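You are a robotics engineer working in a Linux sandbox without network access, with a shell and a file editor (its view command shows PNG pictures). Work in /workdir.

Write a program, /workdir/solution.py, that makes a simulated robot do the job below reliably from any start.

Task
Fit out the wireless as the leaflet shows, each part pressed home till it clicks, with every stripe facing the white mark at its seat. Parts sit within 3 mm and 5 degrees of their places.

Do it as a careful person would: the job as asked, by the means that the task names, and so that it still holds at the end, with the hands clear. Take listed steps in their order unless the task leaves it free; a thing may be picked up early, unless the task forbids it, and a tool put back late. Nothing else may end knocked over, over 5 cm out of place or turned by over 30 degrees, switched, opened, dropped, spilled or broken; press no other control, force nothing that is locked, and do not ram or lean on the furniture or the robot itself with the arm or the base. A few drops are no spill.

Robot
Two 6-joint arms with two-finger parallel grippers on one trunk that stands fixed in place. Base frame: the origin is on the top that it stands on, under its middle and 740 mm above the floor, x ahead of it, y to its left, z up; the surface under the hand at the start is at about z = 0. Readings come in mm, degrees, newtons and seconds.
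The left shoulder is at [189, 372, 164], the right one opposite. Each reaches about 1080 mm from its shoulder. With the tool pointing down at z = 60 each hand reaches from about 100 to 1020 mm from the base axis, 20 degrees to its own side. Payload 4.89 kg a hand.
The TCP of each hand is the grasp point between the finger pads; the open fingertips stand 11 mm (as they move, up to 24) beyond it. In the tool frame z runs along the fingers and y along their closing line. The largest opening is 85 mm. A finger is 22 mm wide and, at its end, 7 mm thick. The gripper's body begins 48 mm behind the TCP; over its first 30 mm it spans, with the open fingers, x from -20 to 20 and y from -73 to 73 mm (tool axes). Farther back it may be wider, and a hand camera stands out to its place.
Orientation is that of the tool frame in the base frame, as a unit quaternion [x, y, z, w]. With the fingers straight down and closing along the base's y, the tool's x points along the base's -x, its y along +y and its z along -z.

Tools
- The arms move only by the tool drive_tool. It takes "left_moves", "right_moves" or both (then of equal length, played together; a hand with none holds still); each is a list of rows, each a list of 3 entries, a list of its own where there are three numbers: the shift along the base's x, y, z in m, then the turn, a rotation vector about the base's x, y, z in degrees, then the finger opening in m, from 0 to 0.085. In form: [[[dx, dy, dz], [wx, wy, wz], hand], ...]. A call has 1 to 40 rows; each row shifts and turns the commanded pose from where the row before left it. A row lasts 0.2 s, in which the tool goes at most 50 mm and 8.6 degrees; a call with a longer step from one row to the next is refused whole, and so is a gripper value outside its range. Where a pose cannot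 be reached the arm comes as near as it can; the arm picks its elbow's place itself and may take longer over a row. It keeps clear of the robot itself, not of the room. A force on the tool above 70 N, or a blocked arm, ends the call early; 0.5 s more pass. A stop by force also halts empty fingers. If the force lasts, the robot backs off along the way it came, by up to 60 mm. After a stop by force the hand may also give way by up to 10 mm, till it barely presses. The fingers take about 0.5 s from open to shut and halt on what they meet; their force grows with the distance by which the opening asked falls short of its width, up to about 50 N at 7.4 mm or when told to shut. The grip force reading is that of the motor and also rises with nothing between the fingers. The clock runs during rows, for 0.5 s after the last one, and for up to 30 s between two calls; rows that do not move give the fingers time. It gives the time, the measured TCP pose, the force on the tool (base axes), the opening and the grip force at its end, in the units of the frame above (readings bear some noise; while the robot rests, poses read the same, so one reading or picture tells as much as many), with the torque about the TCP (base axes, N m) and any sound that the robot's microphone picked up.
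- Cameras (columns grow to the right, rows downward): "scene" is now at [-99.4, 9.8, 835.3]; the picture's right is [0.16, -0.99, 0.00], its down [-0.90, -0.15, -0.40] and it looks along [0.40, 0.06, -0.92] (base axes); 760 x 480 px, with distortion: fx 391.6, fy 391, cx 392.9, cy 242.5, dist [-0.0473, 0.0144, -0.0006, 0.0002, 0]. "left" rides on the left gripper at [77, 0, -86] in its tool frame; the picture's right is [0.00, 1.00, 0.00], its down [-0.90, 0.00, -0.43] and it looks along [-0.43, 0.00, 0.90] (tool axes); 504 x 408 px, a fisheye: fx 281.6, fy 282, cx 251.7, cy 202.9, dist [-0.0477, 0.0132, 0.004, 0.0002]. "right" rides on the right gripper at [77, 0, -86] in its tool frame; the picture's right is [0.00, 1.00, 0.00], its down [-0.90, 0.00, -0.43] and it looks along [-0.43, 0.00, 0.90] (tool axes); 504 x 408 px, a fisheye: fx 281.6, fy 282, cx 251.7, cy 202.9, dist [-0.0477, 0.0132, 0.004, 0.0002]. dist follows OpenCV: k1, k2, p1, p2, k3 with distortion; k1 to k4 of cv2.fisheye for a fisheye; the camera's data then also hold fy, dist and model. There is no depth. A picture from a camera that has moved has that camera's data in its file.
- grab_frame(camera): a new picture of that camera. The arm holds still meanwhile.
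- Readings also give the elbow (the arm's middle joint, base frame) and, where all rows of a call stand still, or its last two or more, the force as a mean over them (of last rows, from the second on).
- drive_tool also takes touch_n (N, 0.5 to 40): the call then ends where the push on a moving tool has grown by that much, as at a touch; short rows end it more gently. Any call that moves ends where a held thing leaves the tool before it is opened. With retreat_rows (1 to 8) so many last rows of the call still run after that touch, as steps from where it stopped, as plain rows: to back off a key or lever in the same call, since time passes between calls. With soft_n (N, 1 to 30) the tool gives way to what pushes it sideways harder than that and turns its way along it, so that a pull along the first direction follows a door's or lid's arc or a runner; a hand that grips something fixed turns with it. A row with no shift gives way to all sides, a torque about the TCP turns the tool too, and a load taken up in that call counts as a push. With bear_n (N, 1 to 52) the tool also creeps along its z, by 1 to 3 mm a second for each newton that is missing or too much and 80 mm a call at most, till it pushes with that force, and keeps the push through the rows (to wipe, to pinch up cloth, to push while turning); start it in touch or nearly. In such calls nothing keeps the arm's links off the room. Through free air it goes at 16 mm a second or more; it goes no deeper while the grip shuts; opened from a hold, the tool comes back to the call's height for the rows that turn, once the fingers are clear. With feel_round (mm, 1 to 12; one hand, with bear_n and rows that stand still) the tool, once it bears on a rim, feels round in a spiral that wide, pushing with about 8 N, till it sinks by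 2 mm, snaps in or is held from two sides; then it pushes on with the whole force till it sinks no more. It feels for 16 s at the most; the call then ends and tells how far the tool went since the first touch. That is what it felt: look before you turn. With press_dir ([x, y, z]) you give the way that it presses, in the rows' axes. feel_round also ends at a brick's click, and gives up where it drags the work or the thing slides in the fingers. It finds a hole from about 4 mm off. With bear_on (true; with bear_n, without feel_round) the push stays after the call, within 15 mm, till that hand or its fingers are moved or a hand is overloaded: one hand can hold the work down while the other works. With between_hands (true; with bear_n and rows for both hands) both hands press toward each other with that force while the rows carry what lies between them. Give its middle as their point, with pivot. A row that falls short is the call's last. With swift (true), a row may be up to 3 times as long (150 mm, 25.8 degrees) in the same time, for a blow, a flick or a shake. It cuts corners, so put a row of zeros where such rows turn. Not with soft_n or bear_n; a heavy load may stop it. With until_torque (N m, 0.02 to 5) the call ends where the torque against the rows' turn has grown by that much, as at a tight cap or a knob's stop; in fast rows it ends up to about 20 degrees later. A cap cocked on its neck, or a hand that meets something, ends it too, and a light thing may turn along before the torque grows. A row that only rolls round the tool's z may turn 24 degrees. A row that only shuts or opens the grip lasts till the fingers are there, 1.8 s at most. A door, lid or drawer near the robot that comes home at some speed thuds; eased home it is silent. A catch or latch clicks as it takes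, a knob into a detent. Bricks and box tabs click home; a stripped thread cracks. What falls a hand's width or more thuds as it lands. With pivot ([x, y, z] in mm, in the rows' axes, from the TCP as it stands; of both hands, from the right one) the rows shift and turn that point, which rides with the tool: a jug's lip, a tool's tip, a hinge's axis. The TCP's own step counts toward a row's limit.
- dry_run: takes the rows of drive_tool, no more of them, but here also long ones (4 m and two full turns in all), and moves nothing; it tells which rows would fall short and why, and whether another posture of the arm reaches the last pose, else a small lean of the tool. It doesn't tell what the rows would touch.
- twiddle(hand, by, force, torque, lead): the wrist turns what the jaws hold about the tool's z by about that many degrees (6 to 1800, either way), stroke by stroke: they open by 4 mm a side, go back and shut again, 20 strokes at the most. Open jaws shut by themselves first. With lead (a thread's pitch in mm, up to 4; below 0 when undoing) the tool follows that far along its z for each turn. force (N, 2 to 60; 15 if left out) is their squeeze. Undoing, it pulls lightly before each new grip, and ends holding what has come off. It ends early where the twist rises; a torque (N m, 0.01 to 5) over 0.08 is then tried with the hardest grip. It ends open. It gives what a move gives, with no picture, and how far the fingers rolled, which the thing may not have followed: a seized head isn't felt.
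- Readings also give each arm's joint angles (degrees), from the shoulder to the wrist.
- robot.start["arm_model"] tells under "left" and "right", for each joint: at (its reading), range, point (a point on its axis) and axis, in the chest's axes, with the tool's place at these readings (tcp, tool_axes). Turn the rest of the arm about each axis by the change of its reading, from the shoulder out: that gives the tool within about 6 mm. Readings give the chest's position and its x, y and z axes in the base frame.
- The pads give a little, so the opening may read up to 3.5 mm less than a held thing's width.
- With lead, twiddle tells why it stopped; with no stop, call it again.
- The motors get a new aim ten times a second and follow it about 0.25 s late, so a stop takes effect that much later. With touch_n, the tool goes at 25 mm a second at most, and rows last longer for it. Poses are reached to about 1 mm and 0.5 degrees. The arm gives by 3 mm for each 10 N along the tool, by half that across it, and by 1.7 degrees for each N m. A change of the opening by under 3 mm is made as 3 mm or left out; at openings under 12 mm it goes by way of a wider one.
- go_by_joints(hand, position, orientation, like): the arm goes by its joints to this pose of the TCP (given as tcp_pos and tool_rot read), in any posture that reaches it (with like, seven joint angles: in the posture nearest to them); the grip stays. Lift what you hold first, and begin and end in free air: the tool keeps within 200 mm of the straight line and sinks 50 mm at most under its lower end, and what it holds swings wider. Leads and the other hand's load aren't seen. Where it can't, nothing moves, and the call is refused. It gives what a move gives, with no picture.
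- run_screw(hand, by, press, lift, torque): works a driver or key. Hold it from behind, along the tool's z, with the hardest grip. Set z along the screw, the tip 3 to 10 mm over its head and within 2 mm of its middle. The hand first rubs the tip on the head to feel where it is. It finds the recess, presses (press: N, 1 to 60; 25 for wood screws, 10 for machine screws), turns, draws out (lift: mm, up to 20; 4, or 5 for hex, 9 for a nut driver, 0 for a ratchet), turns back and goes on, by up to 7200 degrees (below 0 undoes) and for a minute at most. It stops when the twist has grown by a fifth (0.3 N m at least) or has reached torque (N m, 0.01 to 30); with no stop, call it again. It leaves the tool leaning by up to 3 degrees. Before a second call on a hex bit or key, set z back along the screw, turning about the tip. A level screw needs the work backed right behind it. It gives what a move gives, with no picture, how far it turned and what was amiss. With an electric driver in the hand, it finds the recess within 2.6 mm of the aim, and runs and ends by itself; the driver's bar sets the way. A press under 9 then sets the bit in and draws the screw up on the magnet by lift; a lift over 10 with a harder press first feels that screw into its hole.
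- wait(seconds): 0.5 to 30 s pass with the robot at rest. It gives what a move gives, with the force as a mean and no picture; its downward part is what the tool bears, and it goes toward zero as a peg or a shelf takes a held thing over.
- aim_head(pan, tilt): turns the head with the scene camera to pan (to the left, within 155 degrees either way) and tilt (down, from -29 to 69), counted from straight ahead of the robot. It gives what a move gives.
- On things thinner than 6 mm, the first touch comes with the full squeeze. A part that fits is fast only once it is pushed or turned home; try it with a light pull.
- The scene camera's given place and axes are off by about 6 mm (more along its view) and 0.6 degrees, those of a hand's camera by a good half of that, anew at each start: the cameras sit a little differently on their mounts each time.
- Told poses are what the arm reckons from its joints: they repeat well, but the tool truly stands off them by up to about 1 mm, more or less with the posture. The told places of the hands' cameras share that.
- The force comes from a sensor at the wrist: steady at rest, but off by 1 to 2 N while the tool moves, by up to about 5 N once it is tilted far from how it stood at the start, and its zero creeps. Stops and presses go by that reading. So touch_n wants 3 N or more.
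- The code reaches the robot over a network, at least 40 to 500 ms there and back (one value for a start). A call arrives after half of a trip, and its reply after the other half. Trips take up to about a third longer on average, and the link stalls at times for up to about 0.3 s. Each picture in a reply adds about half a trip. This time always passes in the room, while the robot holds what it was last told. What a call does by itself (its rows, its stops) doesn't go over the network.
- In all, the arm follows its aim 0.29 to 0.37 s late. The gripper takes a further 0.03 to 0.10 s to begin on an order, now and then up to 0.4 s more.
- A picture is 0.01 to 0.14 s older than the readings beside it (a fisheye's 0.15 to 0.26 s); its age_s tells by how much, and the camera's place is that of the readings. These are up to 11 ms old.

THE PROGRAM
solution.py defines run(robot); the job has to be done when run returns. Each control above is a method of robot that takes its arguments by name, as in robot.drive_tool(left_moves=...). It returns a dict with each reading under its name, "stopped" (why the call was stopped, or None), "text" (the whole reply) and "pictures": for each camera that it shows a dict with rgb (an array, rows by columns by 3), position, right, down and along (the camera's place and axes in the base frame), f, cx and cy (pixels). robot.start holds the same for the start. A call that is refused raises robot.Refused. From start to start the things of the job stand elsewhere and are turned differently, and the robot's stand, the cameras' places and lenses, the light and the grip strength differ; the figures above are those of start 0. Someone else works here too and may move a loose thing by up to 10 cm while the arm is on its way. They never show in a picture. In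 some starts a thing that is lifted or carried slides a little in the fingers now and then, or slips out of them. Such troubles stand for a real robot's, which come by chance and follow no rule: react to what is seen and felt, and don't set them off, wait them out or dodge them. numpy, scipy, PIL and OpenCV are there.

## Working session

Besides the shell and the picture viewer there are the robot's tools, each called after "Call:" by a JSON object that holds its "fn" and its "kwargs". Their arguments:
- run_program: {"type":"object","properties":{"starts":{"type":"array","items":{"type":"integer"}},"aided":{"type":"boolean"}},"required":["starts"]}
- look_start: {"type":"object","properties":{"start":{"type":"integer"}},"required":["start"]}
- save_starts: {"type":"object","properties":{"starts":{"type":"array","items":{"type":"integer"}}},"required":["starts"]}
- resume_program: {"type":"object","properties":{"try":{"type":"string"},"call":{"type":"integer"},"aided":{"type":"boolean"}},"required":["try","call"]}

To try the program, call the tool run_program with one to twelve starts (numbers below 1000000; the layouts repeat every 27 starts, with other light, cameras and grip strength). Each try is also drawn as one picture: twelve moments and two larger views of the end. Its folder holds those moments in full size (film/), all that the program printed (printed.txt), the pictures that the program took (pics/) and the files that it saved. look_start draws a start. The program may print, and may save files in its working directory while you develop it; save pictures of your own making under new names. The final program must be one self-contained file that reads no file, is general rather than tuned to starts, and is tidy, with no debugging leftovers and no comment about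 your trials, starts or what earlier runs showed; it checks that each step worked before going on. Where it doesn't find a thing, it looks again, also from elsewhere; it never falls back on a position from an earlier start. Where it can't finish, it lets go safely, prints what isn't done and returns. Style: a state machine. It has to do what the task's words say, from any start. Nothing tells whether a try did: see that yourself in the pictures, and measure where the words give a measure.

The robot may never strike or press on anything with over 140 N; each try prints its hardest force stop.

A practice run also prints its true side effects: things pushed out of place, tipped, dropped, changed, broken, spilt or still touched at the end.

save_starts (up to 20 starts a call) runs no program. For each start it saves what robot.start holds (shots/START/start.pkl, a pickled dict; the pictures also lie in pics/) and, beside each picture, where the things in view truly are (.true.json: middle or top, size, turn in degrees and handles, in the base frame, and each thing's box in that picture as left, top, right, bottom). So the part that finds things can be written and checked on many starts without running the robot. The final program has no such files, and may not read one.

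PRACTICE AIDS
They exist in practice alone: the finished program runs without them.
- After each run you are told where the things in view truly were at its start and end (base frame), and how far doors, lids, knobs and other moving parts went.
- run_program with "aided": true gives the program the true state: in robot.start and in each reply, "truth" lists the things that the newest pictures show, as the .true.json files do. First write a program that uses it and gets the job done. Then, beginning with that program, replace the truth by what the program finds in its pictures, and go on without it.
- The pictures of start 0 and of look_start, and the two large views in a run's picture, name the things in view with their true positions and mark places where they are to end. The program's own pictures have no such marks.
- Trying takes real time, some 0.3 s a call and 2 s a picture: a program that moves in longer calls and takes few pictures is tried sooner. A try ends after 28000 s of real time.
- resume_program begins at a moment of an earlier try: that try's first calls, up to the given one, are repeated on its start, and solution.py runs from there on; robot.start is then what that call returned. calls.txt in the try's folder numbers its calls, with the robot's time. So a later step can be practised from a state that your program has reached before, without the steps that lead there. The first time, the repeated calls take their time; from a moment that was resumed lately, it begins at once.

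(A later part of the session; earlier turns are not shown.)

```bash
cd /workdir && cat src/i_bench* src/j_grips* src/k_lookout*
```

```text
# ---------------------------------------------------------------- the bench

WHOLE_BENCH = (-45, 790, -900, 900)
WORLD = np.eye(4)


def rack(count):
    """A rack with so many holes; its frame stands at one of the middle ones."""
    holes = (np.arange(count) - 1) * 60.0
    inside, rims, spare = (np.concatenate([ring(radius, 6, (x, 0)) for x in xs]) for radius, xs in
                           ((6, holes), (15, holes), (4, [holes[0] - 60, holes[-1] + 60])))
    top = border(count * 30 - 8, 20) + [holes.mean(), 0]
    return Fixture([(inside, DARK, 1.0), (rims, DARK, -0.8), (spare, DARK, -0.2), (top, "rack", 0.2), (top, WOODEN, 0.1)],
                   22.0, np.arange(0, 180, 4.0), lambda pose: [box(pose, [holes.mean(), 0, 11], [count * 60 - 5, 50, 22])])


def leaflet_solids(pose):
    board = pose @ shift([0, -96, 0]) @ turn(X * -27)
    return [box(board, [0, 48, 150], [424, 100, 300]), box(pose, [0, 0, 0], [424, 196, 12])]


@dataclass(eq=False)
class Fixture:
    """A thing on the bench that is to be left alone."""
    pattern: list
    height: float  # at which it is mapped
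    yaws: np.ndarray
    solids: callable


LEAFLET = Fixture([(patch((-200, 200), (-90, -50), 13), PALE + " black", 0.3),
                   (patch((-205, 205), (-93, -93), 10), PALE, 0.5), (patch((-205, 205), (-108, -102), 6), PALE, -0.5),
                   (np.concatenate([patch((x, x), (-92, -72)) for x in (-204, 204)]), PALE, 0.3),
                   (np.concatenate([patch((x, x), (-92, -72)) for x in (-222, 222)]), WOODEN, 0.3)],
                  2.0, np.arange(-130, -49, 4.0), leaflet_solids)
COFFER = Fixture([(patch((-62, 62), (-37, 37), 12), "red brown", 1.0), (border(80, 55), "red", -0.6)],
                 55.0, np.arange(0, 180, 10.0), lambda pose: [box(pose, [0, 0, 35], [160, 110, 70])])
RACKS = [rack(4), rack(3)]


def case_solids(pose):
    return ([box(pose, [0, 0, PLATE / 2], [318, 188, PLATE])]
            + [cylinder(pose @ shift([x, y, 0]), PLATE, SOCKET_TOP, 19) for x, y in SOCKETS]
            + [cylinder(pose @ shift([x, y, 0]), PLATE, 66, 5) for x, y in SHAFTS])


@dataclass(eq=False)
class Part:
    kind: Kind
    pose: np.ndarray = None  # where it was last seen to rest; None while it is held or lost
    score: float = 0.0  # how plainly it was seen there
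    seat: np.ndarray = None  # its pose in the case's frame, once it is seated
    mouth_known: bool = False  # whether the foot of a can's pose is surely its open end

    @property
    def middle(self):
        return self.kind.middle(self.pose)

    def distance(self, point):
        return 150.0 if self.pose is None else np.linalg.norm(self.middle - point)

    def seen_at(self, pose, score):
        self.mouth_known &= self.distance(self.kind.middle(pose)) < 25
        turned = self.mouth_known and pose[:3, 2] @ self.pose[:3, 2] < 0
        self.pose, self.score = self.kind.end_for_end(pose) if turned else pose, score


class Bench:
    """What is known of the bench and the things on it."""

    def __init__(self):
        self.right, self.left, self.back = -540.0, 540.0, 680.0
        self.unexplored = [box(WORLD, [670, 0, 135], [400, 3000, 270]), box(WORLD, [0, 0, 0], [3000, 3000, 140])]
        self.case, self.fixtures, self.parts, self.beyond = None, {}, [], []

    def make_room_for(self, balls):
        """Widens the room so that it holds these balls, which are known to stand free."""
        low, high = bounds(balls)
        self.right, self.left = min(self.right, low[1] - 16), max(self.left, high[1] + 16)
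        self.back = max(self.back, high[0] + 16)

    def tall_things(self):
        """The boxes that may hide a part."""
        case = [] if self.case is None else case_solids(self.case)[:1]
        return case + [thing.solids(pose)[0] for thing, pose in self.fixtures.items() if thing not in RACKS]

    def things(self, but=()):
        solids = [] if self.case is None else case_solids(self.case)
        for thing, pose in self.fixtures.items():
            solids += thing.solids(pose)
        for part in self.parts:
            pose = part.pose if part.seat is None else self.case @ part.seat
            if pose is not None and part not in but:
                solids += part.kind.solids(pose)
        return solids

    def walls(self):
        size = [4000, 4000, 4000]
        return [box(WORLD, centre, size) for centre in ([0, 0, -2000], [0, self.right - 2000, 0],
                                                        [0, self.left + 2000, 0], [self.back + 2000, 0, 0])]

    def solids(self, but=()):
        return self.walls() + self.unexplored + self.things(but)

    def find_edges(self, chart):
        """Widens the room to the sides as far as the chart shows the wooden top."""
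        front = (chart.cells[0, :, 0] > 150) & (chart.cells[0, :, 0] < 520)
        seen = chart.seen[:, front].sum(1)
        wooden = chart.layer("wood rack")[:, front].sum(1) / np.maximum(seen, 1)
        gain = np.cumsum(np.where(seen > 10, wooden - 0.45, -0.2))
        ys = chart.cells[:, 0, 1]
        right, left = ys[np.argmin(np.where(ys < 0, gain, np.inf))], ys[np.argmax(np.where(ys > 0, gain, -np.inf))]
        self.right, self.left = min(self.right, right + 10), max(self.left, left - 10)
        self.beyond = [box(WORLD, [0, y, 0], [4000, 2000, 1000]) for y in (right - 985, left + 985)]

    def find_fixtures(self, views, things):
        self.fixtures = {}
        for thing in things:
            chart = Map(views, thing.height, WHOLE_BENCH, 4, self.tall_things())
            if thing is LEAFLET:
                self.find_edges(chart)
            else:
                chart.erase(self.things() + self.beyond, 1.0)
            score, (x, y, yaw) = chart.best(thing.pattern, 8 if thing in RACKS else 12, thing.yaws)
            if score > 0.5:
                self.fixtures[thing] = upright([x, y, 0], yaw)

    def find_parts(self, views, area, wanted, blank=()):
        """Sets the poses of those of the wanted parts that the views show, the plainest first, and returns them."""
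        chart = Map(views, 18.0, area, 2.5, self.tall_things())
        chart.erase(self.things(but=wanted) + column("left") + column("right") + MAST + self.beyond + list(blank))
        wanted, found = list(wanted), []
        best = {kind: search(kind, chart, views) for kind in {part.kind for part in wanted}}
        while wanted:
            kind = max(best, key=lambda kind: best[kind][0] * (1.0 if kind.lies else 0.6))
            score, pose = best.pop(kind)
            part = min((part for part in wanted if part.kind is kind), key=lambda part: part.distance(kind.middle(pose)))
            wanted.remove(part)
            if score > (0.7 if part.distance(kind.middle(pose)) < 25 or part.pose is None else 0.95):
                part.seen_at(pose, score)
                found.append(part)
                chart.erase([cylinder(pose, 0, kind.length, kind.radius)], 3.0)
            for other in {part.kind for part in wanted}:
                if other is kind or np.linalg.norm(other.middle(best[other][1]) - kind.middle(pose)) < 75:
                    best[other] = search(other, chart, views)
        return found

    def loose_parts(self):
        return [part for part in self.parts if part.seat is None]

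    def find_parts_near(self, view, point, reach=150.0, blank=()):
        wanted = [part for part in self.loose_parts() if part.distance(point) <= reach]
        area = (point[0] - reach, point[0] + reach, point[1] - reach, point[1] + reach)
        return self.find_parts([view], area, wanted, blank)


def search(kind, chart, views):
    """The best score for this kind of part, by its colours and its outline, and the pose that has it."""
    score, place = chart.best(kind.pattern, 7, np.arange(0, 360, 12.0) if kind.lies or kind.striped else np.array([0, 15.0]))
    pose = kind.resting(*place)
    if score < 0.3:
        return score, pose
    views = best_views(views, transform(pose, [0 * Z, Z * kind.length]), 2)
    pose, share = fit_resting(kind, views, pose)
    if kind in (GREY, CLEAR) and shows_anode(views[0], pose) != (kind is CLEAR):
        score -= 0.5
    if kind is DIAL:
        pose, contrast = dial_turned(views[:1], pose)
        score += min(contrast, 0.4) - 0.15
    return score + 0.5 * share, pose


def best_views(views, points, count):
    """The views that show the points best: from near by and from above."""
    def flaw(view):
        sight = view.eye - points.mean(0)
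        return np.linalg.norm(sight) + 4 * angle_between(sight, Z) + 1000 * np.mean(~view.shows(points))

    return sorted(views, key=flaw)[:count]


# ---------------------------------------------------------------- choosing grips and places

APPROACH = 70.0  # the straight way along the fingers to a grip
RELEASE = 8.0  # how much the fingers open to let a seated part go


@dataclass
class Grip:
    """A way to hold a part: the tool's pose in the part's frame, and the hand's opening on the way there."""
    tool: np.ndarray
    width: float
    opening: float
    cost: float = 0.0


def cross_grip(kind, height, side, flip=False, pitch=0.0, depth=10.0):
    """The fingers come from this side of the part and reach past its axis by depth."""
    width = kind.width_at(height - 10, height + 10)
    tool = frame(Z * height, -heading(side), Z if flip else -Z) @ turn(Y * pitch) @ shift(Z * (depth - fingertip(width)))
    return Grip(tool, width, width + 22, 4 * flip + 0.25 * abs(pitch) + 1.6 * (10 - depth))


def top_grip(kind, roll, pitch=0.0):
    """The fingers come from the part's top; a pitch turns the hand about the middle of what they hold."""
    width = kind.width_at(kind.hold - 22, kind.hold + 12)
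    tool = frame(Z * (kind.hold - 16), -Z, heading(roll)) @ turn(Y * pitch) @ shift(-Z * (16 + 0.15 * abs(pitch)))
    return Grip(tool, width, width + 20, 0.8 * abs(pitch))


def foot_height(kind):
    """Where a part is best held crosswise."""
    return 23.0 if kind.plugs else 17.0


@lru_cache(2)
def pick_grips(kind, top_free):
    """The grips for a part that rests on the bench; with top_free, those that leave its top to the other hand."""
    if kind.lies:
        best, grips = foot_height(kind), []
        for height in np.arange(best - 6, kind.hold - 36, 6.0) if top_free else np.arange(6, kind.length - 4, 8.0):
            for side, *rest in itertools.product((0, -12, 12, -24, 24), (False, True), (0, -15, 15, -30, 30, -45, 45), (10, 5)):
                grips.append(cross_grip(kind, height, side, *rest))
                grips[-1].cost += 0.4 * abs(side) + 0.6 * abs(height - best) * top_free
    else:
        grips = [top_grip(kind, roll, pitch) for roll in range(0, 360, 10) for pitch in (0, -12, 12, -24, 24, -36, 36)]
    spares = [(22, 0, 0), (12, 0, 4), (12, -3, 6), (12, 3, 6), (6, 0, 10)]  # opening beyond the width, offset, cost
    return [Grip(grip.tool @ shift(Y * aside), grip.width, grip.width + spare, grip.cost + cost)
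            for grip in grips for spare, aside, cost in spares]


def plan_pick(arms, bench, part, grips, useful=None, least_gap=2.0):
    """The arm and the grip that take a resting part best, or None; useful(arm, grip) may rule some out."""
    tools = part.pose @ np.array([grip.tool for grip in grips])
    solids = bench.solids(but=[part])
    floor, others, own = solids[:1], solids[1:], part.kind.solids(part.pose)
    options = [(arm, arm.reach(tools, APPROACH)) for arm in arms]
    costs = np.concatenate([arm.travel_cost(q) / 100 + [grip.cost for grip in grips] for arm, q in options])
    order = np.argsort(costs)[:np.isfinite(costs).sum()]
    best_cost, best = np.inf, None
    for first in range(0, len(order), 200):
        batch = order[first:first + 200]
        if costs[batch[0]] > best_cost:
            break
        chosen = batch % len(grips)
        opened, shut = (np.array([hand_balls(getattr(grips[i], name)) for i in chosen]) for name in ("opening", "width"))
        for balls in (opened, shut):
            balls[..., :3] = balls[..., :3] @ tools[chosen, :3, :3].transpose(0, 2, 1) + tools[chosen, None, :3, 3]
        gap = np.minimum(solid_gap(opened, others, 12.0), solid_gap(opened, own, 12.0) + 4)
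        good = (gap > least_gap) & (solid_gap(shut, floor) > 1.5)
        total = np.where(good, costs[batch] + 0.5 * np.maximum(9 - gap, 0) ** 2, np.inf)
        for k in np.argsort(total):
            if total[k] >= best_cost:
                break
            (arm, _), grip = options[batch[k] // len(grips)], grips[chosen[k]]
            way = arm.reach(tools[chosen[k]] @ np.array([shift(-Z * back) for back in (0, 12, 30, APPROACH)]))
            if arm.fits(way, solids, min(least_gap, 1.0), hand_balls(grip.opening)).all() and (not useful or useful(arm, grip)):
                best_cost, best = total[k], (arm, grip)
    return best


def seat_costs(arm, bench, tools, width, hover):
    """The cost of each of the tool poses over a seat; infinite where the arm can't come down to it from the hover."""
    solids, hand = bench.solids(), hand_balls(width + RELEASE)
    q = [arm.reach(shift(Z * height) @ tools) for height in (0, hover / 3, hover)]
    good = np.abs(q[0] - q[2]).max(1) < 60
    for postures in q:
        good[good] = ~np.isnan(postures[good, 0])
        if good.any():
            good[good] = arm.fits(postures[good], solids, 2.0, hand)
    costs = np.full(len(tools), np.inf)
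    if good.any():
        gap = solid_gap(place_balls(tools[good], hand), solids, 15.0)
        costs[good] = arm.travel_cost(q[2][good]) + 60 * (15 - gap)
    return costs


def meeting_poses(bench, upper):
    """Poses in mid-air for a part whose top leans toward the upper arm, and what speaks against each."""
    places = np.array(list(itertools.product((230, 310, 390), range(-300, 301, 100), (120, 180, 250))), float)
    places = places[solid_gap(np.insert(places, 3, 0, 1)[:, None], bench.solids(), 99.0) > 65]
    axes = np.concatenate([-leaning(lean, upper.side * np.array([50, 70, 90, 115, 140])) for lean in (30, 45, 60)])
    turns = (np.array([frame(0 * Z, axis) for axis in axes])[:, None] @ spins(range(0, 360, 20))).reshape(-1, 4, 4)
    poses = np.tile(turns, (len(places), 1, 1))
    poses[:, :3, 3] = np.repeat(places, len(turns), 0)
    over_case = case_solids(bench.case)[0].distance(poses[:, :3, 3] * [1, 1, 0]) < 50
    return poses, 2 * poses[:, 2, 3] + 500 * over_case + 5 * np.abs(angle_between(poses[:, :3, 2], Z) - 45)


def plan_pass(giver, bench, held, grips, upper):
    """Ways to pass a part on: its pose in mid-air and the taker's grip, the best first."""
    taker, solids = giver.other, bench.solids()
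    giving = place_balls(inverse(held), np.concatenate([hand_balls(giver.width), hand_balls(giver.width + 22)]))
    backs = np.array([shift(-Z * back) for back in (0, 20, 45)])
    gaps = np.array([ball_gap(place_balls(grip.tool @ backs, hand_balls(grip.opening)), giving).min() for grip in grips])
    grips = [(grip, 30 * grip.cost + 60 * max(12 - gap, 0)) for grip, gap in zip(grips, gaps) if gap > 3]
    if not grips:
        return
    poses, costs = meeting_poses(bench, upper)
    tools = poses @ inverse(held)
    q = giver.reach(tools, APPROACH)
    keep = ~np.isnan(q[:, 0]) & (tools[:, 2, 2] < -0.4)
    poses, q, costs = poses[keep], q[keep], costs[keep] + giver.travel_cost(q[keep])
    tools = np.concatenate([poses @ grip.tool for grip, _ in grips])
    taking = taker.reach(tools, APPROACH)
    total = np.concatenate([costs + cost for _, cost in grips]) + taker.travel_cost(taking)
    total[tools[:, 2, 2] > -0.4] = np.inf
    hand = hand_balls(grips[0][0].opening)

    def test(batch):
        gives, takes = q[batch % len(q)], taking[batch]
        good = giver.fits(gives, solids, TRANSIT_GAP) & taker.fits(takes, solids, TRANSIT_GAP, hand)
        if good.any():
            a, b = giver.balls(gives[good]), taker.balls(takes[good], hand)
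            backed = [arm.reach(tool_poses(arm.hand, at[good]) @ shift(-Z * APPROACH)) for arm, at in ((giver, gives), (taker, takes))]
            good[good] = ((ball_gap(a[:, :ALL_LINKS], b) > 30) & (ball_gap(a, b[:, :ALL_LINKS]) > 30)
                          & giver.fits(backed[0], solids, 15) & taker.fits(backed[1], solids, 15, hand))
        return good

    for i in in_order(total, test, 4000):
        yield poses[i % len(q)], grips[i // len(q)][0]


def plan_resting(arm, bench, kind, held):
    """Poses on free wood where the arm can lay a part down and both arms reach it, the best first."""
    places = grid(np.arange(200, 481, 35), np.arange(-450, 451, 35), 20).reshape(-1, 3)
    solids = bench.solids()
    room = solid_gap(np.insert(places, 3, 0, 1)[:, None], solids[1:] + column("left") + column("right"), 110.0)
    places = places[np.argsort(0.05 * np.abs(places[:, 1]) - room)[:12]]
    poses = np.array([kind.resting(x, y, yaw) for x, y, _ in places for yaw in range(0, 360, 30)])
    turns = spins(range(0, 360, 6) if kind.lies else [0])
    poses = poses @ turns[np.argmin((poses[0] @ turns @ inverse(held))[:, 2, 2])]
    tools = poses @ inverse(held)
    q, hand = arm.reach(tools, APPROACH), hand_balls(arm.width + 16)
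    gaps = solid_gap(place_balls(tools, np.concatenate([hand, arm.load])), solids[1:], 50.0)
    for i in in_order(arm.travel_cost(q) - 40 * gaps, lambda batch: arm.fits(q[batch], solids, 1.0, hand) & (gaps[batch] > 10)):
        yield poses[i]


# ---------------------------------------------------------------- looking round

SURVEY_HEIGHT = 370.0
FROM_ABOVE = np.concatenate([[-Z], leaning(15, range(0, 360, 60)), leaning(30, range(30, 360, 60))])
FROM_ABOVE_COSTS = 30 * angle_between(FROM_ABOVE, -Z)


class Lookout:
    """Takes the hand cameras where they are needed, and keeps what is known of the bench up to date."""

    def __init__(self, body, bench):
        self.body, self.bench, self.prints = body, bench, []

    def view_of(self, target, distances, sights=FROM_ABOVE, costs=FROM_ABOVE_COSTS, arms=None):
        goals = self.body.viewpoints(arms or self.body.arms, target, distances, sights, costs)
        return self.body.look(self.body.travel_to_any(goals, rest=3))

    def tour(self):
        """Views that between them show the whole bench, each taken where it adds most to those before."""
        body, solids = self.body, self.bench.solids()
        cells = grid(np.arange(0, 661, 30), np.arange(-780, 781, 30), 20).reshape(-1, 3)
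        need = np.where(np.abs(cells[:, 1]) < 660, 2.0, 0.7)

        def worth(eye):
            return np.clip((55 - angle_between(eye - cells, Z)) / 20, 0, 1)

        views, options = [body.look(arm) for arm in body.arms], []
        for arm, view in zip(body.arms, views):
            need -= np.minimum(need, view.shows(cells) * worth(view.eye))
            dx, dy, dyaw = body.rng.uniform(-1, 1, 3) * [20, 40, 20]
            poses = np.array([frame([x + dx, arm.side * y + dy, SURVEY_HEIGHT], -Z, heading(yaw + dyaw))
                              for x in (160, 250, 340, 430) for y in range(-40, 700, 90) for yaw in range(0, 360, 45)])
            q = arm.reach(poses)
            fingers = View(arm.camera, view.picture, place_balls(arm.pose, hand_balls(arm.width))[0]).blocked < 160
            for i in in_order(arm.travel_cost(q), lambda batch: arm.fits(q[batch], solids, TRANSIT_GAP)):
                eye = poses[i] @ arm.camera.mount
                links = np.concatenate([link_balls(arm.hand, q[i])[0], COLUMN_BALLS])
                shown = arm.camera.would_show(eye, cells, links, fingers)
                options.append((arm, poses[i], q[i], shown * worth(eye[:3, 3])))
        for _ in range(11):
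            gains = [np.minimum(shown, need).sum() / (1 + arm.travel_cost(q) / 2500) for arm, _, q, shown in options]
            if max(gains, default=0) < 15:
                break
            arm, pose, _, _ = options.pop(int(np.argmax(gains)))
            try:
                body.travel(arm, pose)
            except NoWay:
                continue
            views.append(body.look(arm))
            need -= np.minimum(need, views[-1].shows(cells) * worth(views[-1].eye))
        return views

    def calibrate(self):
        """Has each camera look at the sockets, turned three ways, and corrects its seat. Returns the views."""
        body, bench, views = self.body, self.bench, []
        for arm in body.arms:
            goals = list(itertools.islice(body.viewpoints([arm], bench.case[:3, 3] + 60 * Z, [250], FROM_ABOVE, FROM_ABOVE_COSTS), 60))
            for roll in (0, -120, 120):
                goals.sort(key=lambda goal: abs(arm.reach(goal[1])[0, 5] - roll)
                           + 2 * angle_between(goal[1][:3, :3] @ arm.camera.line_of_sight, -Z))
                views.append(body.look(body.travel_to_any(goals, rest=3)))
        case = fit_case(views, bench.case, [socket_landmark(*socket) for socket in SOCKETS], [], 26, calibrate=True)
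        if case is None:
            raise Trouble("the sockets were not made out")
        bench.case, self.prints = case, learn_prints(views, case, case_solids(case)[1:])
        return views

    def landmarks(self):
        """What can be seen of the case's marks, and what may stand in front of them."""
        bench = self.bench
        seated = [part for part in bench.parts if part.seat is not None]
        free = [socket for socket in SOCKETS if not any(np.allclose(part.seat[:2, 3], socket) for part in seated)]
        solids = [solid for part in seated for solid in part.kind.solids(bench.case @ part.seat)]
        solids += [box(bench.case, [x, y, PLATE + 6], [28, 28, 12]) for x, y in SOCKETS]
        return self.prints + [socket_landmark(*socket) for socket in free], solids

    def case_stayed(self, view, held=()):
        """Whether the view shows the case about where it was, or shows too little to tell; its pose is refined."""
        marks, solids = self.landmarks()
        solids += list(held)
        if sum(mark.in_sight(view, self.bench.case, solids) for mark in marks) < 3:
            return True
        case = fit_case([view], self.bench.case, marks, solids, 6)
        if case is not None:
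            self.bench.case = case
        return case is not None

    def find_case_again(self):
        """Finds the case anew, from above, after it was moved."""
        bench = self.bench
        x, y, yaw = *bench.case[:2, 3], bearing(bench.case[:3, 0])
        arms = [arm for arm in self.body.arms if not len(arm.load)]
        for offset in ([0, 0, 0], [-60, 70, 0], [-60, -70, 0]):
            view = self.view_of(np.array([x, y, PLATE]) + offset, [350], arms=arms)
            chart = Map([view], PLATE, (x - 340, x + 340, y - 340, y + 340), 5)
            place = chart.best(CASE_PATTERN, 15, yaw + np.arange(-64, 65, 8))[1]
            before, bench.case = bench.case, upright([place[0], place[1], 0], place[2])
            case = fit_case([view], bench.case, *self.landmarks(), 26)
            bench.case = before if case is None else case
            if case is not None:
                return
        raise Trouble("the case was not found again")

    def find_mouth(self, can):
        """Looks at a can's ends, and turns its pose so that the open one is its foot."""
        darkness = []
        for end in sorted((can.pose, CAN.end_for_end(can.pose)), key=lambda end: np.linalg.norm(end[:2, 3] - [300, 0])):
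            side = bearing(-end[:3, 2]) + np.array([0, -25, 25])
            sights = np.concatenate([leaning(lean, side) for lean in (40, 30, 22)])
            try:
                view = self.view_of(end[:3, 3], [200, 250], sights, np.repeat([0, 300, 900], 3))
            except NoWay:
                continue
            if can not in self.bench.find_parts_near(view, can.middle):
                raise Lost("the can is not where it was")
            end = can.pose if can.pose[:3, 2] @ end[:3, 2] > 0 else CAN.end_for_end(can.pose)
            darkness.append((mouth_darkness(view, end), end))
            if not 0.2 < darkness[-1][0] < 0.9:
                break
        if not darkness:
            raise Trouble("the can's ends can't be looked at")
        dark, end = max(darkness, key=lambda each: each[0])
        can.pose, can.mouth_known = end if dark > 0.45 or len(darkness) > 1 else CAN.end_for_end(end), True
```

```bash
cd /workdir && cat src/l_hands* src/m_job*
```

```text
# ---------------------------------------------------------------- holding a part

SHOWN_ROLLS = np.array([-120.0, 0.0, 120.0])
SIDE_ANGLES = np.arange(-80.0, 81.0)


@dataclass
class Hold:
    """A part in a hand, with its pose in the tool's frame."""
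    arm: Arm
    kind: Kind
    pose: np.ndarray
    width: float
    from_top: bool
    stripe_known: bool = False

    @property
    def place(self):
        return self.arm.pose @ self.pose

    def kept(self):
        return self.arm.opening == 0 and self.arm.width > 0.6 * self.width

    def refit(self, view, slack):
        """Corrects the pose by a view of the part in the hand. Returns whether the view shows it."""
        pose, share = fit_outline(self.kind, [(view, self.arm.pose)], self.pose, slack, reach=4.0)
        if share > 0.3:
            self.pose, self.arm.load = pose, self.kind.balls(pose)
        return share > 0.3


def take(body, arm, kind, grip, from_top):
    """Shuts the hand on a part. Returns the hold, or None if the fingers don't stand at its width."""
    body.set_opening(arm, 0)
    if abs(arm.width - grip.width + 1) > 4:
        return None
    pose = inverse(grip.tool)
    pose[1, 3] = 0
    arm.load = kind.balls(pose)
    return Hold(arm, kind, pose, arm.width, from_top)


def let_go(body, arm, spare):
    arm.load = NO_BALLS
    body.set_opening(arm, arm.width + spare)


def pass_on(body, hold, grips, to_top):
    """Passes the part to the other hand, which takes it with one of the grips. Returns the new hold."""
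    giver, taker, kind = hold.arm, hold.arm.other, hold.kind
    for place, grip in itertools.islice(plan_pass(giver, body.bench, hold.pose, grips, taker if to_top else giver), 5):
        try:
            body.set_opening(taker, grip.opening)
            body.travel(giver, place @ inverse(hold.pose))
            body.travel(taker, place @ grip.tool @ shift(-Z * APPROACH), rest=3, keep_other=True)
            break
        except NoWay:
            continue
    else:
        raise NoWay("the hands can't meet")
    if to_top:
        hold.refit(body.look(giver), (2, 2, 4, 4, 4))
    if not hold.refit(body.look(taker), (1.5, 1.5, 2, 2, 2)):
        raise Trouble(f"the {kind.name} is not seen in the hand")
    goal = hold.place @ grip.tool
    body.glide(taker, goal @ shift(-Z * 50), rest=0)
    if body.feel(taker, goal, 7):
        body.glide(taker, goal @ shift(-Z * APPROACH))
        raise Trouble("the hands touched")
    body.settle(taker, goal)
    new = take(body, taker, kind, grip, to_top)
    if new is None:
        body.set_opening(taker, grip.opening)
        body.glide(taker, goal @ shift(-Z * APPROACH))
        raise Trouble(f"the other hand did not get the {kind.name}")
    new.stripe_known = hold.stripe_known
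    let_go(body, giver, 22)
    return new


def side_sights(bench, place, height):
    """Lines of sight across a held part, with a cost for those that have no plain wood behind it."""
    target = transform(place, Z * height)
    sights = np.concatenate([leaning(lean, range(0, 360, 24)) for lean in (12, 28, 44, 60)])
    across = np.abs(angle_between(sights, place[:3, 2]) - 90)
    sights, across = sights[across < 28], across[across < 28]
    behind = np.stack([target + sights * ((z - target[2]) / sights[:, 2:]) for z in (0, 50)], 1)
    clutter = solid_gap(np.insert(behind, 3, 0, 2), bench.solids()[1:] + column("left") + column("right") + MAST, 50.0)
    return target, sights, 12 * across + 8 * (50 - np.maximum(clutter, 0))


def present(body, hold):
    """Brings a part held by its top before the other hand's camera, where it can be rolled all round."""
    arm, bench, solids = hold.arm, body.bench, body.bench.solids()
    places, costs = meeting_poses(bench, arm)
    places, costs = np.concatenate([[hold.place], places[::6]]), np.append(-1000.0, costs[::6])
    q = arm.reach(places @ inverse(hold.pose))
    rolls = np.arange(-150, 151, 30)

    def rolled(posture):
        return np.column_stack([np.tile(posture[:5], (len(rolls), 1)), rolls])

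    def test(batch):
        return np.array([arm.fits(rolled(q[i]), solids, 15).all() for i in batch])

    for i in itertools.islice(in_order(costs + arm.travel_cost(q), test, 200), 6):
        swept = arm.balls(rolled(q[i]), hand_balls(hold.width))
        swept = np.concatenate([swept[0], swept[1:, -12:].reshape(-1, 4), swept[1:, ALL_LINKS:-12:5].reshape(-1, 4)])
        target, sights, extras = side_sights(bench, places[i], foot_height(hold.kind) + 12)
        goals = list(itertools.islice(body.viewpoints([arm.other], target, [150, 180], sights, extras, swept), 4))
        try:
            if goals and i > 0:
                body.travel(arm, places[i] @ inverse(hold.pose))
            return body.travel_to_any(goals, keep_other=True)
        except NoWay:
            continue
    raise NoWay("the other camera can't get a look at the part")


@dataclass
class Sighting:
    """A held part as one view shows it: its pose and the eye in the tool's frame, and the shades round its base."""
    pose: np.ndarray
    eye: np.ndarray
    facing: float
    shades: np.ndarray


def sight_held(body, hold, roll):
    body.roll(hold.arm, roll)
    view, tool = body.look(hold.arm.other), hold.arm.pose
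    pose, share = max((fit_outline(hold.kind, [(view, tool)], hold.pose @ shift(Z * along), (3, 3, 3, 3, 3), 3.5)
                       for along in (0, -4, 4)), key=lambda fit: fit[1])
    if share < 0.3:
        raise Trouble(f"the {hold.kind.name} is not seen in the hand")
    facing = bearing(transform(inverse(tool @ pose), view.eye))
    return Sighting(pose, transform(inverse(tool), view.eye), facing, shade_round(view, tool @ pose, facing + SIDE_ANGLES))


def agreed_pose(kind, sightings):
    """The pose that sightings from all round agree on, and how far they differ from it at the part's foot.

    Each tells only where the axis lies across its line of sight, and all share an error of the other arm.
    """
    ends, misfits = [], []
    for height in (0.0, kind.hold):
        points = np.array([transform(each.pose, Z * height) for each in sightings])
        across = unit(np.cross(Z, np.array([each.eye for each in sightings]) - points))[:, :2]
        rows, seen = np.column_stack([across, np.ones(len(points))]), np.sum(across * points[:, :2], 1)
        answer = np.linalg.lstsq(rows, seen, rcond=None)[0]
        ends.append(np.array([*answer[:2], np.median(points[:, 2])]))
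        misfits.append(np.abs(rows @ answer - seen).max())
    return frame(ends[0], ends[1] - ends[0], sightings[0].pose[:3, 0]), misfits[0]


def measure(body, hold):
    """Finds how a part sits in the grip on its top, and where its stripe is, while the hand rolls it round."""
    arm, kind = hold.arm, hold.kind
    present(body, hold)
    rolls = SHOWN_ROLLS[::-1] if arm.q[5] > 0 else SHOWN_ROLLS
    sightings = [sight_held(body, hold, roll) for roll in rolls]
    hold.pose = agreed_pose(kind, sightings)[0]
    if kind.striped:
        gloss = np.median([each.shades for each in sightings], 0)
        stripes = [stripe_in(each.shades - gloss) for each in sightings]
        best = int(np.argmax([contrast for _, contrast in stripes]))
        dull = 60 + np.argmin(np.convolve(gloss, np.ones(25), "same")[60:101] + 0.02 * np.abs(np.arange(-20, 21)))
        roll = np.clip(wrap(rolls[best] + stripes[best][0] - dull), -168, 168)
        sightings.append(sight_held(body, hold, roll))
        expected = stripes[best][0] - wrap(roll - rolls[best])
        first = int(np.clip(expected - 28, 0, len(SIDE_ANGLES) - 57))
        index, contrast = stripe_in(sightings[-1].shades[first:first + 57])
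        index += first
        print('stripes', np.round(stripes, 2).tolist(), 'expected', round(expected, 1), 'seen', round(index, 1), round(contrast, 2))  # DEV
        if contrast < 0.3 or abs(index - expected) > 12:
            raise Trouble(f"the {kind.name}'s stripe was not made out")
        pose, misfit = agreed_pose(kind, sightings)
        stripe = sightings[-1].pose[:3, :3] @ heading(sightings[-1].facing + SIDE_ANGLES[0] + index)
        hold.pose, hold.stripe_known = frame(pose[:3, 3], pose[:3, 2], np.cross(pose[:3, 2], stripe)), True
        print('misfit', round(misfit, 2))  # DEV
    arm.load = kind.balls(hold.pose)


# ---------------------------------------------------------------- the job

@dataclass
class Step:
    """A part and its seat, as the leaflet shows them."""
    kind: Kind
    place: str
    foot: tuple  # where the part's foot ends, in the case's frame
    entry: float  # how far above that it first meets its seat

    @property
    def seat(self):
        return shift(self.foot)


def plug_step(kind, place, socket):
    return Step(kind, place, (*SOCKETS[socket], SOCKET_TOP - BASE_LOW), BASE_LOW)


STEPS = [plug_step(RED, "V1", 0), plug_step(GOLD, "V2", 1), plug_step(GREY, "V3", 2),
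         plug_step(BLUE, "V5", 4), plug_step(CLEAR, "V4", 3),
         plug_step(GREEN, "LONG", 5), plug_step(ORANGE, "MEDIUM", 6),
         Step(CAN, "LONG", (*SOCKETS[5], PLATE), 67), Step(CAN, "MEDIUM", (*SOCKETS[6], PLATE), 67),
         Step(DIAL, "its shaft", (*SHAFTS[0], 54), 12),
         Step(KNOB, "VOLUME", (*SHAFTS[1], 54), 12), Step(KNOB, "TONE", (*SHAFTS[2], 54), 12)]
MOST_TROUBLES = 7  # for one step
HARDEST_PUSH = 54.0


class Job:
    """The state machine: each state is a method that returns the next one."""

    def __init__(self, robot):
        self.bench = Bench()
        self.body = Body(robot, self.bench)
        self.lookout = Lookout(self.body, self.bench)
        self.bench.parts = [Part(step.kind) for step in STEPS]
        self.to_do, self.undone = list(STEPS), []
        self.step = self.part = self.hold = self.arm = None
        self.troubles, self.searches, self.moves, self.empty_places = 0, 0, 0, []

    def run(self):
        state = self.start
        while state:
            try:
                state = state()
            except (Trouble, self.body.robot.Refused) as trouble:
                print(f"{state.__name__}: {trouble}")
                self.troubles += 1
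                if isinstance(trouble, Lost):
                    self.lose_part()
                state = self.finish if self.troubles > MOST_TROUBLES + 3 else self.recover

    # -- getting to know the bench

    def start(self):
        for arm in self.body.arms:
            self.bench.make_room_for(arm.balls()[0])
            self.body.glide(arm, shift(Z * (SURVEY_HEIGHT - arm.pose[2, 3])) @ arm.pose)
        return self.survey

    def survey(self):
        bench = self.bench
        views = self.lookout.tour()
        score, (x, y, yaw) = Map(views, PLATE, WHOLE_BENCH, 5).best(CASE_PATTERN, 15, np.arange(0, 360, 8))
        if score < 0.5:
            raise Trouble("the case was not found")
        bench.case = upright([x, y, 0], yaw)
        bench.find_fixtures(views, [LEAFLET])
        bench.unexplored = bench.unexplored[LEAFLET in bench.fixtures:]
        views += self.lookout.calibrate()
        bench.find_fixtures(views, [LEAFLET, COFFER] + RACKS)
        bench.find_parts(views, WHOLE_BENCH, bench.parts)
        bench.unexplored = bench.unexplored[:-1]
        return self.next_step

    def next_step(self):
        if not self.to_do:
            return self.finish
        self.step = step = self.to_do.pop(0)
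        self.troubles, self.searches, self.moves, self.empty_places = 0, 0, 0, []
        if any(other.place == step.place for other in self.undone):
            self.undone.append(step)
            return self.next_step
        seat = transform(self.bench.case, step.foot)
        self.part = min((part for part in self.bench.loose_parts() if part.kind is step.kind),
                        key=lambda part: part.distance(seat) + 2000 * (part.pose is None))
        self.last_seen = seat if self.part.pose is None else self.part.middle
        return self.approach

    def lose_part(self):
        if self.part.pose is not None:
            self.last_seen = self.part.middle
            self.empty_places.append(cylinder(shift(self.last_seen), -30, 30, 25))
        self.part.pose = None

    def search(self):
        """Looks for the part round where it was last seen, and after that all over the bench."""
        bench, self.searches = self.bench, self.searches + 1
        if self.searches % 2:
            view = self.lookout.view_of(self.last_seen * [1, 1, 0], [330])
            self.check_case(view)
            bench.find_parts_near(view, self.last_seen, 230, self.empty_places)
        else:
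            self.raise_hands()
            views = self.lookout.tour()
            self.lookout.find_case_again()
            bench.find_fixtures(views, [LEAFLET, COFFER] + RACKS)
            bench.find_parts(views, WHOLE_BENCH, bench.loose_parts(), self.empty_places)
            self.empty_places = []
        if self.part.pose is None and not self.searches % 2:
            raise Trouble(f"the {self.part.kind.name} was not found")
        return self.approach

    def check_case(self, view):
        """Makes sure of the case's place. Returns whether it is where it was."""
        stayed = self.lookout.case_stayed(view, self.hold.kind.solids(self.hold.place) if self.hold else ())
        if not stayed:
            self.lookout.find_case_again()
        return stayed

    # -- picking up

    @property
    def hover(self):
        """How far above its seat a part clears all that stands on the case."""
        tops = [part.seat[2, 3] + part.kind.length for part in self.bench.parts if part.seat is not None]
        return max(tops + [SOCKET_TOP + 20]) + 32 - self.step.foot[2]

    def seatings(self, arm, held, width, any_yaw):
        """Tool poses that seat a part which is held so, and the cost of each."""
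        tools = self.bench.case @ self.step.seat @ spins(range(0, 360, 10) if any_yaw else [0]) @ inverse(held)
        return tools, seat_costs(arm, self.bench, tools, width, self.hover)

    def can_seat(self, arm, grip, any_yaw):
        return np.isfinite(self.seatings(arm, inverse(grip.tool), grip.width, any_yaw)[1]).any()

    def plan_pick(self):
        """An arm and a grip that lead on to the seat, or else ones that bring the part into the open."""
        kind, arms = self.part.kind, self.body.arms
        if kind.lies:
            givers = [arm for arm in arms if self.can_seat(arm.other, top_grip(kind, 0), True)]
            plan = givers and plan_pick(givers, self.bench, self.part, pick_grips(kind, True))
        else:
            plan = plan_pick(arms, self.bench, self.part, pick_grips(kind, True),
                             lambda arm, grip: self.can_seat(arm, grip, not kind.striped))
        self.only_moving = not plan
        for gap in (2.0, -1.5, -5.0):
            plan = plan or plan_pick(arms, self.bench, self.part, pick_grips(kind, False), least_gap=gap)
        if not plan:
            raise Lost(f"no grip on the {kind.name}")
        return plan

    def approach(self):
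        """Brings a hand over the part, and has a close look at it."""
        body, part = self.body, self.part
        if part.pose is None:
            return self.search
        if part.kind is CAN and not part.mouth_known:
            self.lookout.find_mouth(part)
        self.arm, grip = self.plan_pick()
        goal = part.pose @ grip.tool
        body.set_opening(self.arm, grip.opening)
        body.travel(self.arm, goal @ shift(-Z * APPROACH), rest=3, then=goal)
        if part not in self.bench.find_parts_near(body.look(self.arm), part.middle):
            raise Lost(f"the {part.kind.name} is not where it was")
        return self.grasp

    def grasp(self):
        body, part, kind = self.body, self.part, self.part.kind
        arm, grip = self.plan_pick()
        goal = part.pose @ grip.tool
        above = goal @ shift(-Z * APPROACH)
        move, rotvec = difference(arm.pose, above)
        if arm is not self.arm or np.linalg.norm(move) > 45 or np.linalg.norm(rotvec) > 35 or kind is CAN and not part.mouth_known:
            self.moves += 1
            if self.moves > 3:
                self.moves = 0
                raise Trouble(f"the {kind.name} is seen at another place each time")
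            return self.approach
        body.set_opening(arm, grip.opening)
        body.glide(arm, above)
        body.glide(arm, goal @ shift(-Z * 45), rest=1)
        if body.feel(arm, goal, 6) and np.linalg.norm(arm.pose[:3, 3] - goal[:3, 3]) > 3:
            raise Trouble(f"a finger met something beside the {kind.name}")
        self.hold = take(body, arm, kind, grip, not kind.lies)
        if self.hold is None:
            raise Trouble(f"the fingers missed the {kind.name}")
        self.last_seen, part.pose = part.middle, None
        body.glide(arm, above, rest=3)
        view = body.look(arm)
        if not self.hold.refit(view, (2, 2, 4, 4, 4) if kind.lies else (1.5, 1.5, 0.7, 0.5, 0.5)):
            print(f"the {kind.name} is felt in the hand, but not seen")
        if kind is DIAL:
            self.hold.pose, self.hold.stripe_known = inverse(arm.pose) @ dial_turned([view], self.hold.place)[0], True
        if self.only_moving:
            return self.lay_down
        return self.pass_to_top if kind.lies else self.come_over_seat

    # -- from hand to hand

    def pass_part(self, grips, to_top):
        giver = self.hold.arm
        self.hold = pass_on(self.body, self.hold, grips, to_top)
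        self.body.glide(giver, giver.pose @ shift(-Z * APPROACH), rest=1)

    def pass_to_top(self):
        """The other hand takes the part by its top; if the stripe is known, so that it can seat it."""
        hold = self.hold
        side = bearing(inverse(hold.pose)[:3, 2])
        grips = [top_grip(hold.kind, side + roll) for roll in range(0, 360, 30)]
        for grip, roll in zip(grips, range(0, 360, 30)):
            grip.cost = 4 * abs(np.cos(np.radians(roll)))
        if hold.stripe_known:
            grips = [grip for grip in grips if all(self.can_seat(hold.arm.other, replace(grip, tool=spin @ grip.tool), False)
                                                   for spin in spins((-6, 6)))]
        self.pass_part(grips, True)
        return self.measure

    def pass_back(self):
        kind = self.hold.kind
        self.pass_part([cross_grip(kind, foot_height(kind), side, flip) for side in range(0, 360, 30) for flip in (False, True)], False)
        return self.pass_to_top if self.troubles <= MOST_TROUBLES else self.lay_down

    def measure(self):
        measure(self.body, self.hold)
        return self.come_over_seat

    def lay_down(self):
        """Lays the part on free wood."""
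        body, hold, arm = self.body, self.hold, self.hold.arm
        if hold.from_top and hold.kind.lies:
            return self.pass_back
        places = itertools.islice(plan_resting(arm, self.bench, hold.kind, hold.pose), 6)
        body.travel_to_any((arm, shift(Z * APPROACH) @ place @ inverse(hold.pose)) for place in places)
        body.glide(arm, shift(-Z * (APPROACH - 20)) @ arm.pose, rest=1)
        body.feel(arm, shift(-Z * 26) @ arm.pose, 4)
        self.part.pose, self.part.mouth_known, self.hold = hold.place, False, None
        let_go(body, arm, 16)
        body.glide(arm, arm.pose @ shift(-Z * APPROACH))
        self.troubles += 1
        return self.approach if self.troubles <= MOST_TROUBLES else self.recover

    # -- seating

    def come_over_seat(self):
        body, hold, arm = self.body, self.hold, self.hold.arm
        tools, costs = self.seatings(arm, hold.pose, hold.width, not hold.kind.striped)
        if not np.isfinite(costs).any():
            self.troubles += 1
            return self.pass_back if hold.kind.lies else self.lay_down
        self.seat_tool = inverse(self.bench.case) @ tools[costs.argmin()]
        body.travel(arm, self.over_seat(self.hover), rest=3, then=self.over_seat(0))
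        if not self.check_case(body.look(arm)):
            self.troubles += 1
            return self.come_over_seat if self.troubles <= MOST_TROUBLES else self.recover
        return self.lower

    def over_seat(self, height):
        return shift(Z * height) @ self.bench.case @ self.seat_tool

    def height_over_seat(self):
        return self.hold.arm.pose[2, 3] - self.over_seat(0)[2, 3]

    def lower(self):
        """Lowers the part by feel till it stands in its seat."""
        body, arm, name, entry = self.body, self.hold.arm, self.hold.kind.name, self.step.entry
        if body.feel(arm, self.over_seat(entry + 10), 7):
            raise Trouble(f"the {name} met something above its seat")
        body.run_rows(arm, [], rest=1)
        if not self.lookout.case_stayed(body.look(arm), self.hold.kind.solids(self.hold.place)):
            raise Trouble("the case is not where it was")
        body.settle(arm, self.over_seat(entry + 10))
        body.heard, self.weight = "", arm.force[2]
        body.feel(arm, self.over_seat(-4), 5)
        print('touch at', round(self.height_over_seat(), 1), arm.force, body.heard)  # DEV
        if self.height_over_seat() > 5 and not body.clicked():
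            body.run_rows(arm, [], rest=3, bear_n=12, feel_round=5, press_dir=[0, 0, -1])
            print('felt', round(self.height_over_seat(), 1), np.round(arm.pose[:2, 3] - self.over_seat(0)[:2, 3], 1), arm.force, body.stopped)  # DEV
            if self.height_over_seat() > 5 and not body.clicked():
                raise Trouble(f"the {name} does not go in")
        return self.press

    def press(self):
        """Presses harder and harder till the part clicks, then lets it go."""
        body, arm = self.body, self.hold.arm
        while not body.clicked():
            push = arm.force[2] - self.weight
            if push > HARDEST_PUSH or self.height_over_seat() < -8:
                raise Trouble(f"the {self.hold.kind.name} does not click")
            if not body.run_rows(arm, [(-2.0 * Z, 0 * Z)] * 2, rest=1) and not body.clicked():
                raise Trouble(f"the push was stopped: {body.stopped}")
            print('  push', round(self.height_over_seat(), 1), arm.force, body.heard)  # DEV
        body.run_rows(arm, [(Z * GIVE * max(arm.force[2] - self.weight - 3, 0), 0 * Z)], rest=1)
        self.part.seat, self.hold = self.step.seat, None
        let_go(body, arm, RELEASE)
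        body.glide(arm, shift(Z * 85) @ arm.pose, rest=1)
        return self.inspect

    def inspect(self):
        """Looks at the seated part from the side of its mark."""
        kind, pose = self.part.kind, self.bench.case @ self.part.seat
        front = bearing(-pose[:3, 1]) + np.array([0, -20, 20])
        leans = (50, 40, 30) if kind.lies else (10, 20, 30)
        sights = np.concatenate([leaning(lean, front) for lean in leans])
        view = self.lookout.view_of(transform(pose, Z * min(35, kind.length)), [190, 230], sights, np.repeat([0, 300, 900], 3))
        self.lookout.case_stayed(view)
        pose = self.bench.case @ self.part.seat
        fitted, share = fit_outline(kind, [(view, WORLD)], pose, (1, 1, 3, 1, 1))
        turned = 0.0
        if kind.plugs:
            index, contrast = stripe_in(shade_round(view, fitted, -90 + np.arange(-45.0, 46)))
            turned = index - 45
        elif kind.striped:
            turned = wrap(bearing(dial_turned([view], fitted)[0][:3, 0]) - bearing(pose[:3, 0]))
        print('inspect', kind.name, round(share, 2), np.round((inverse(pose) @ fitted)[:3, 3], 1), round(turned, 1))  # DEV
        return self.next_step

    # -- when something goes wrong, and at the end

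    def raise_hands(self):
        """Draws each hand that stands low back along its fingers, or straight up from the case."""
        for arm in self.body.arms:
            if solid_gap(arm.balls()[:, ALL_LINKS:], self.bench.solids())[0] < TRANSIT_GAP:
                near_case = case_solids(self.bench.case)[0].distance(arm.pose[:3, 3] * [1, 1, 0]) < 0
                self.body.glide(arm, shift(Z * self.hover if near_case else -arm.pose[:3, 2] * APPROACH) @ arm.pose)

    def recover(self):
        body, hold = self.body, self.hold
        body.run_rows(body.left, [], rest=2)
        if hold and not hold.kept():
            self.last_seen, self.hold, self.searches = hold.kind.middle(hold.place), None, 0
        for arm in body.arms:
            if arm.opening == 0 and not (self.hold and self.hold.arm is arm):
                let_go(body, arm, 12 if arm.width > 10 else 40)
        if self.step is None:
            return self.survey if self.troubles <= MOST_TROUBLES else self.finish
        self.raise_hands()
        if self.part.seat is not None:
            return self.next_step
        if self.hold is None:
            if self.troubles <= MOST_TROUBLES:
                return self.approach
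            self.undone.append(self.step)
            return self.next_step
        if self.troubles > MOST_TROUBLES or not hold.kind.lies:
            return self.lay_down
        return self.measure if hold.from_top else self.pass_to_top

    def finish(self):
        """Takes the hands clear and tells what is not done."""
        if self.step and self.part.seat is None and self.step not in self.undone:
            self.undone.append(self.step)
        for step in self.undone + self.to_do:
            print(f"Not done: {step.kind.name} at {step.place}")
        return None


def run(robot):
    Job(robot).run()
```

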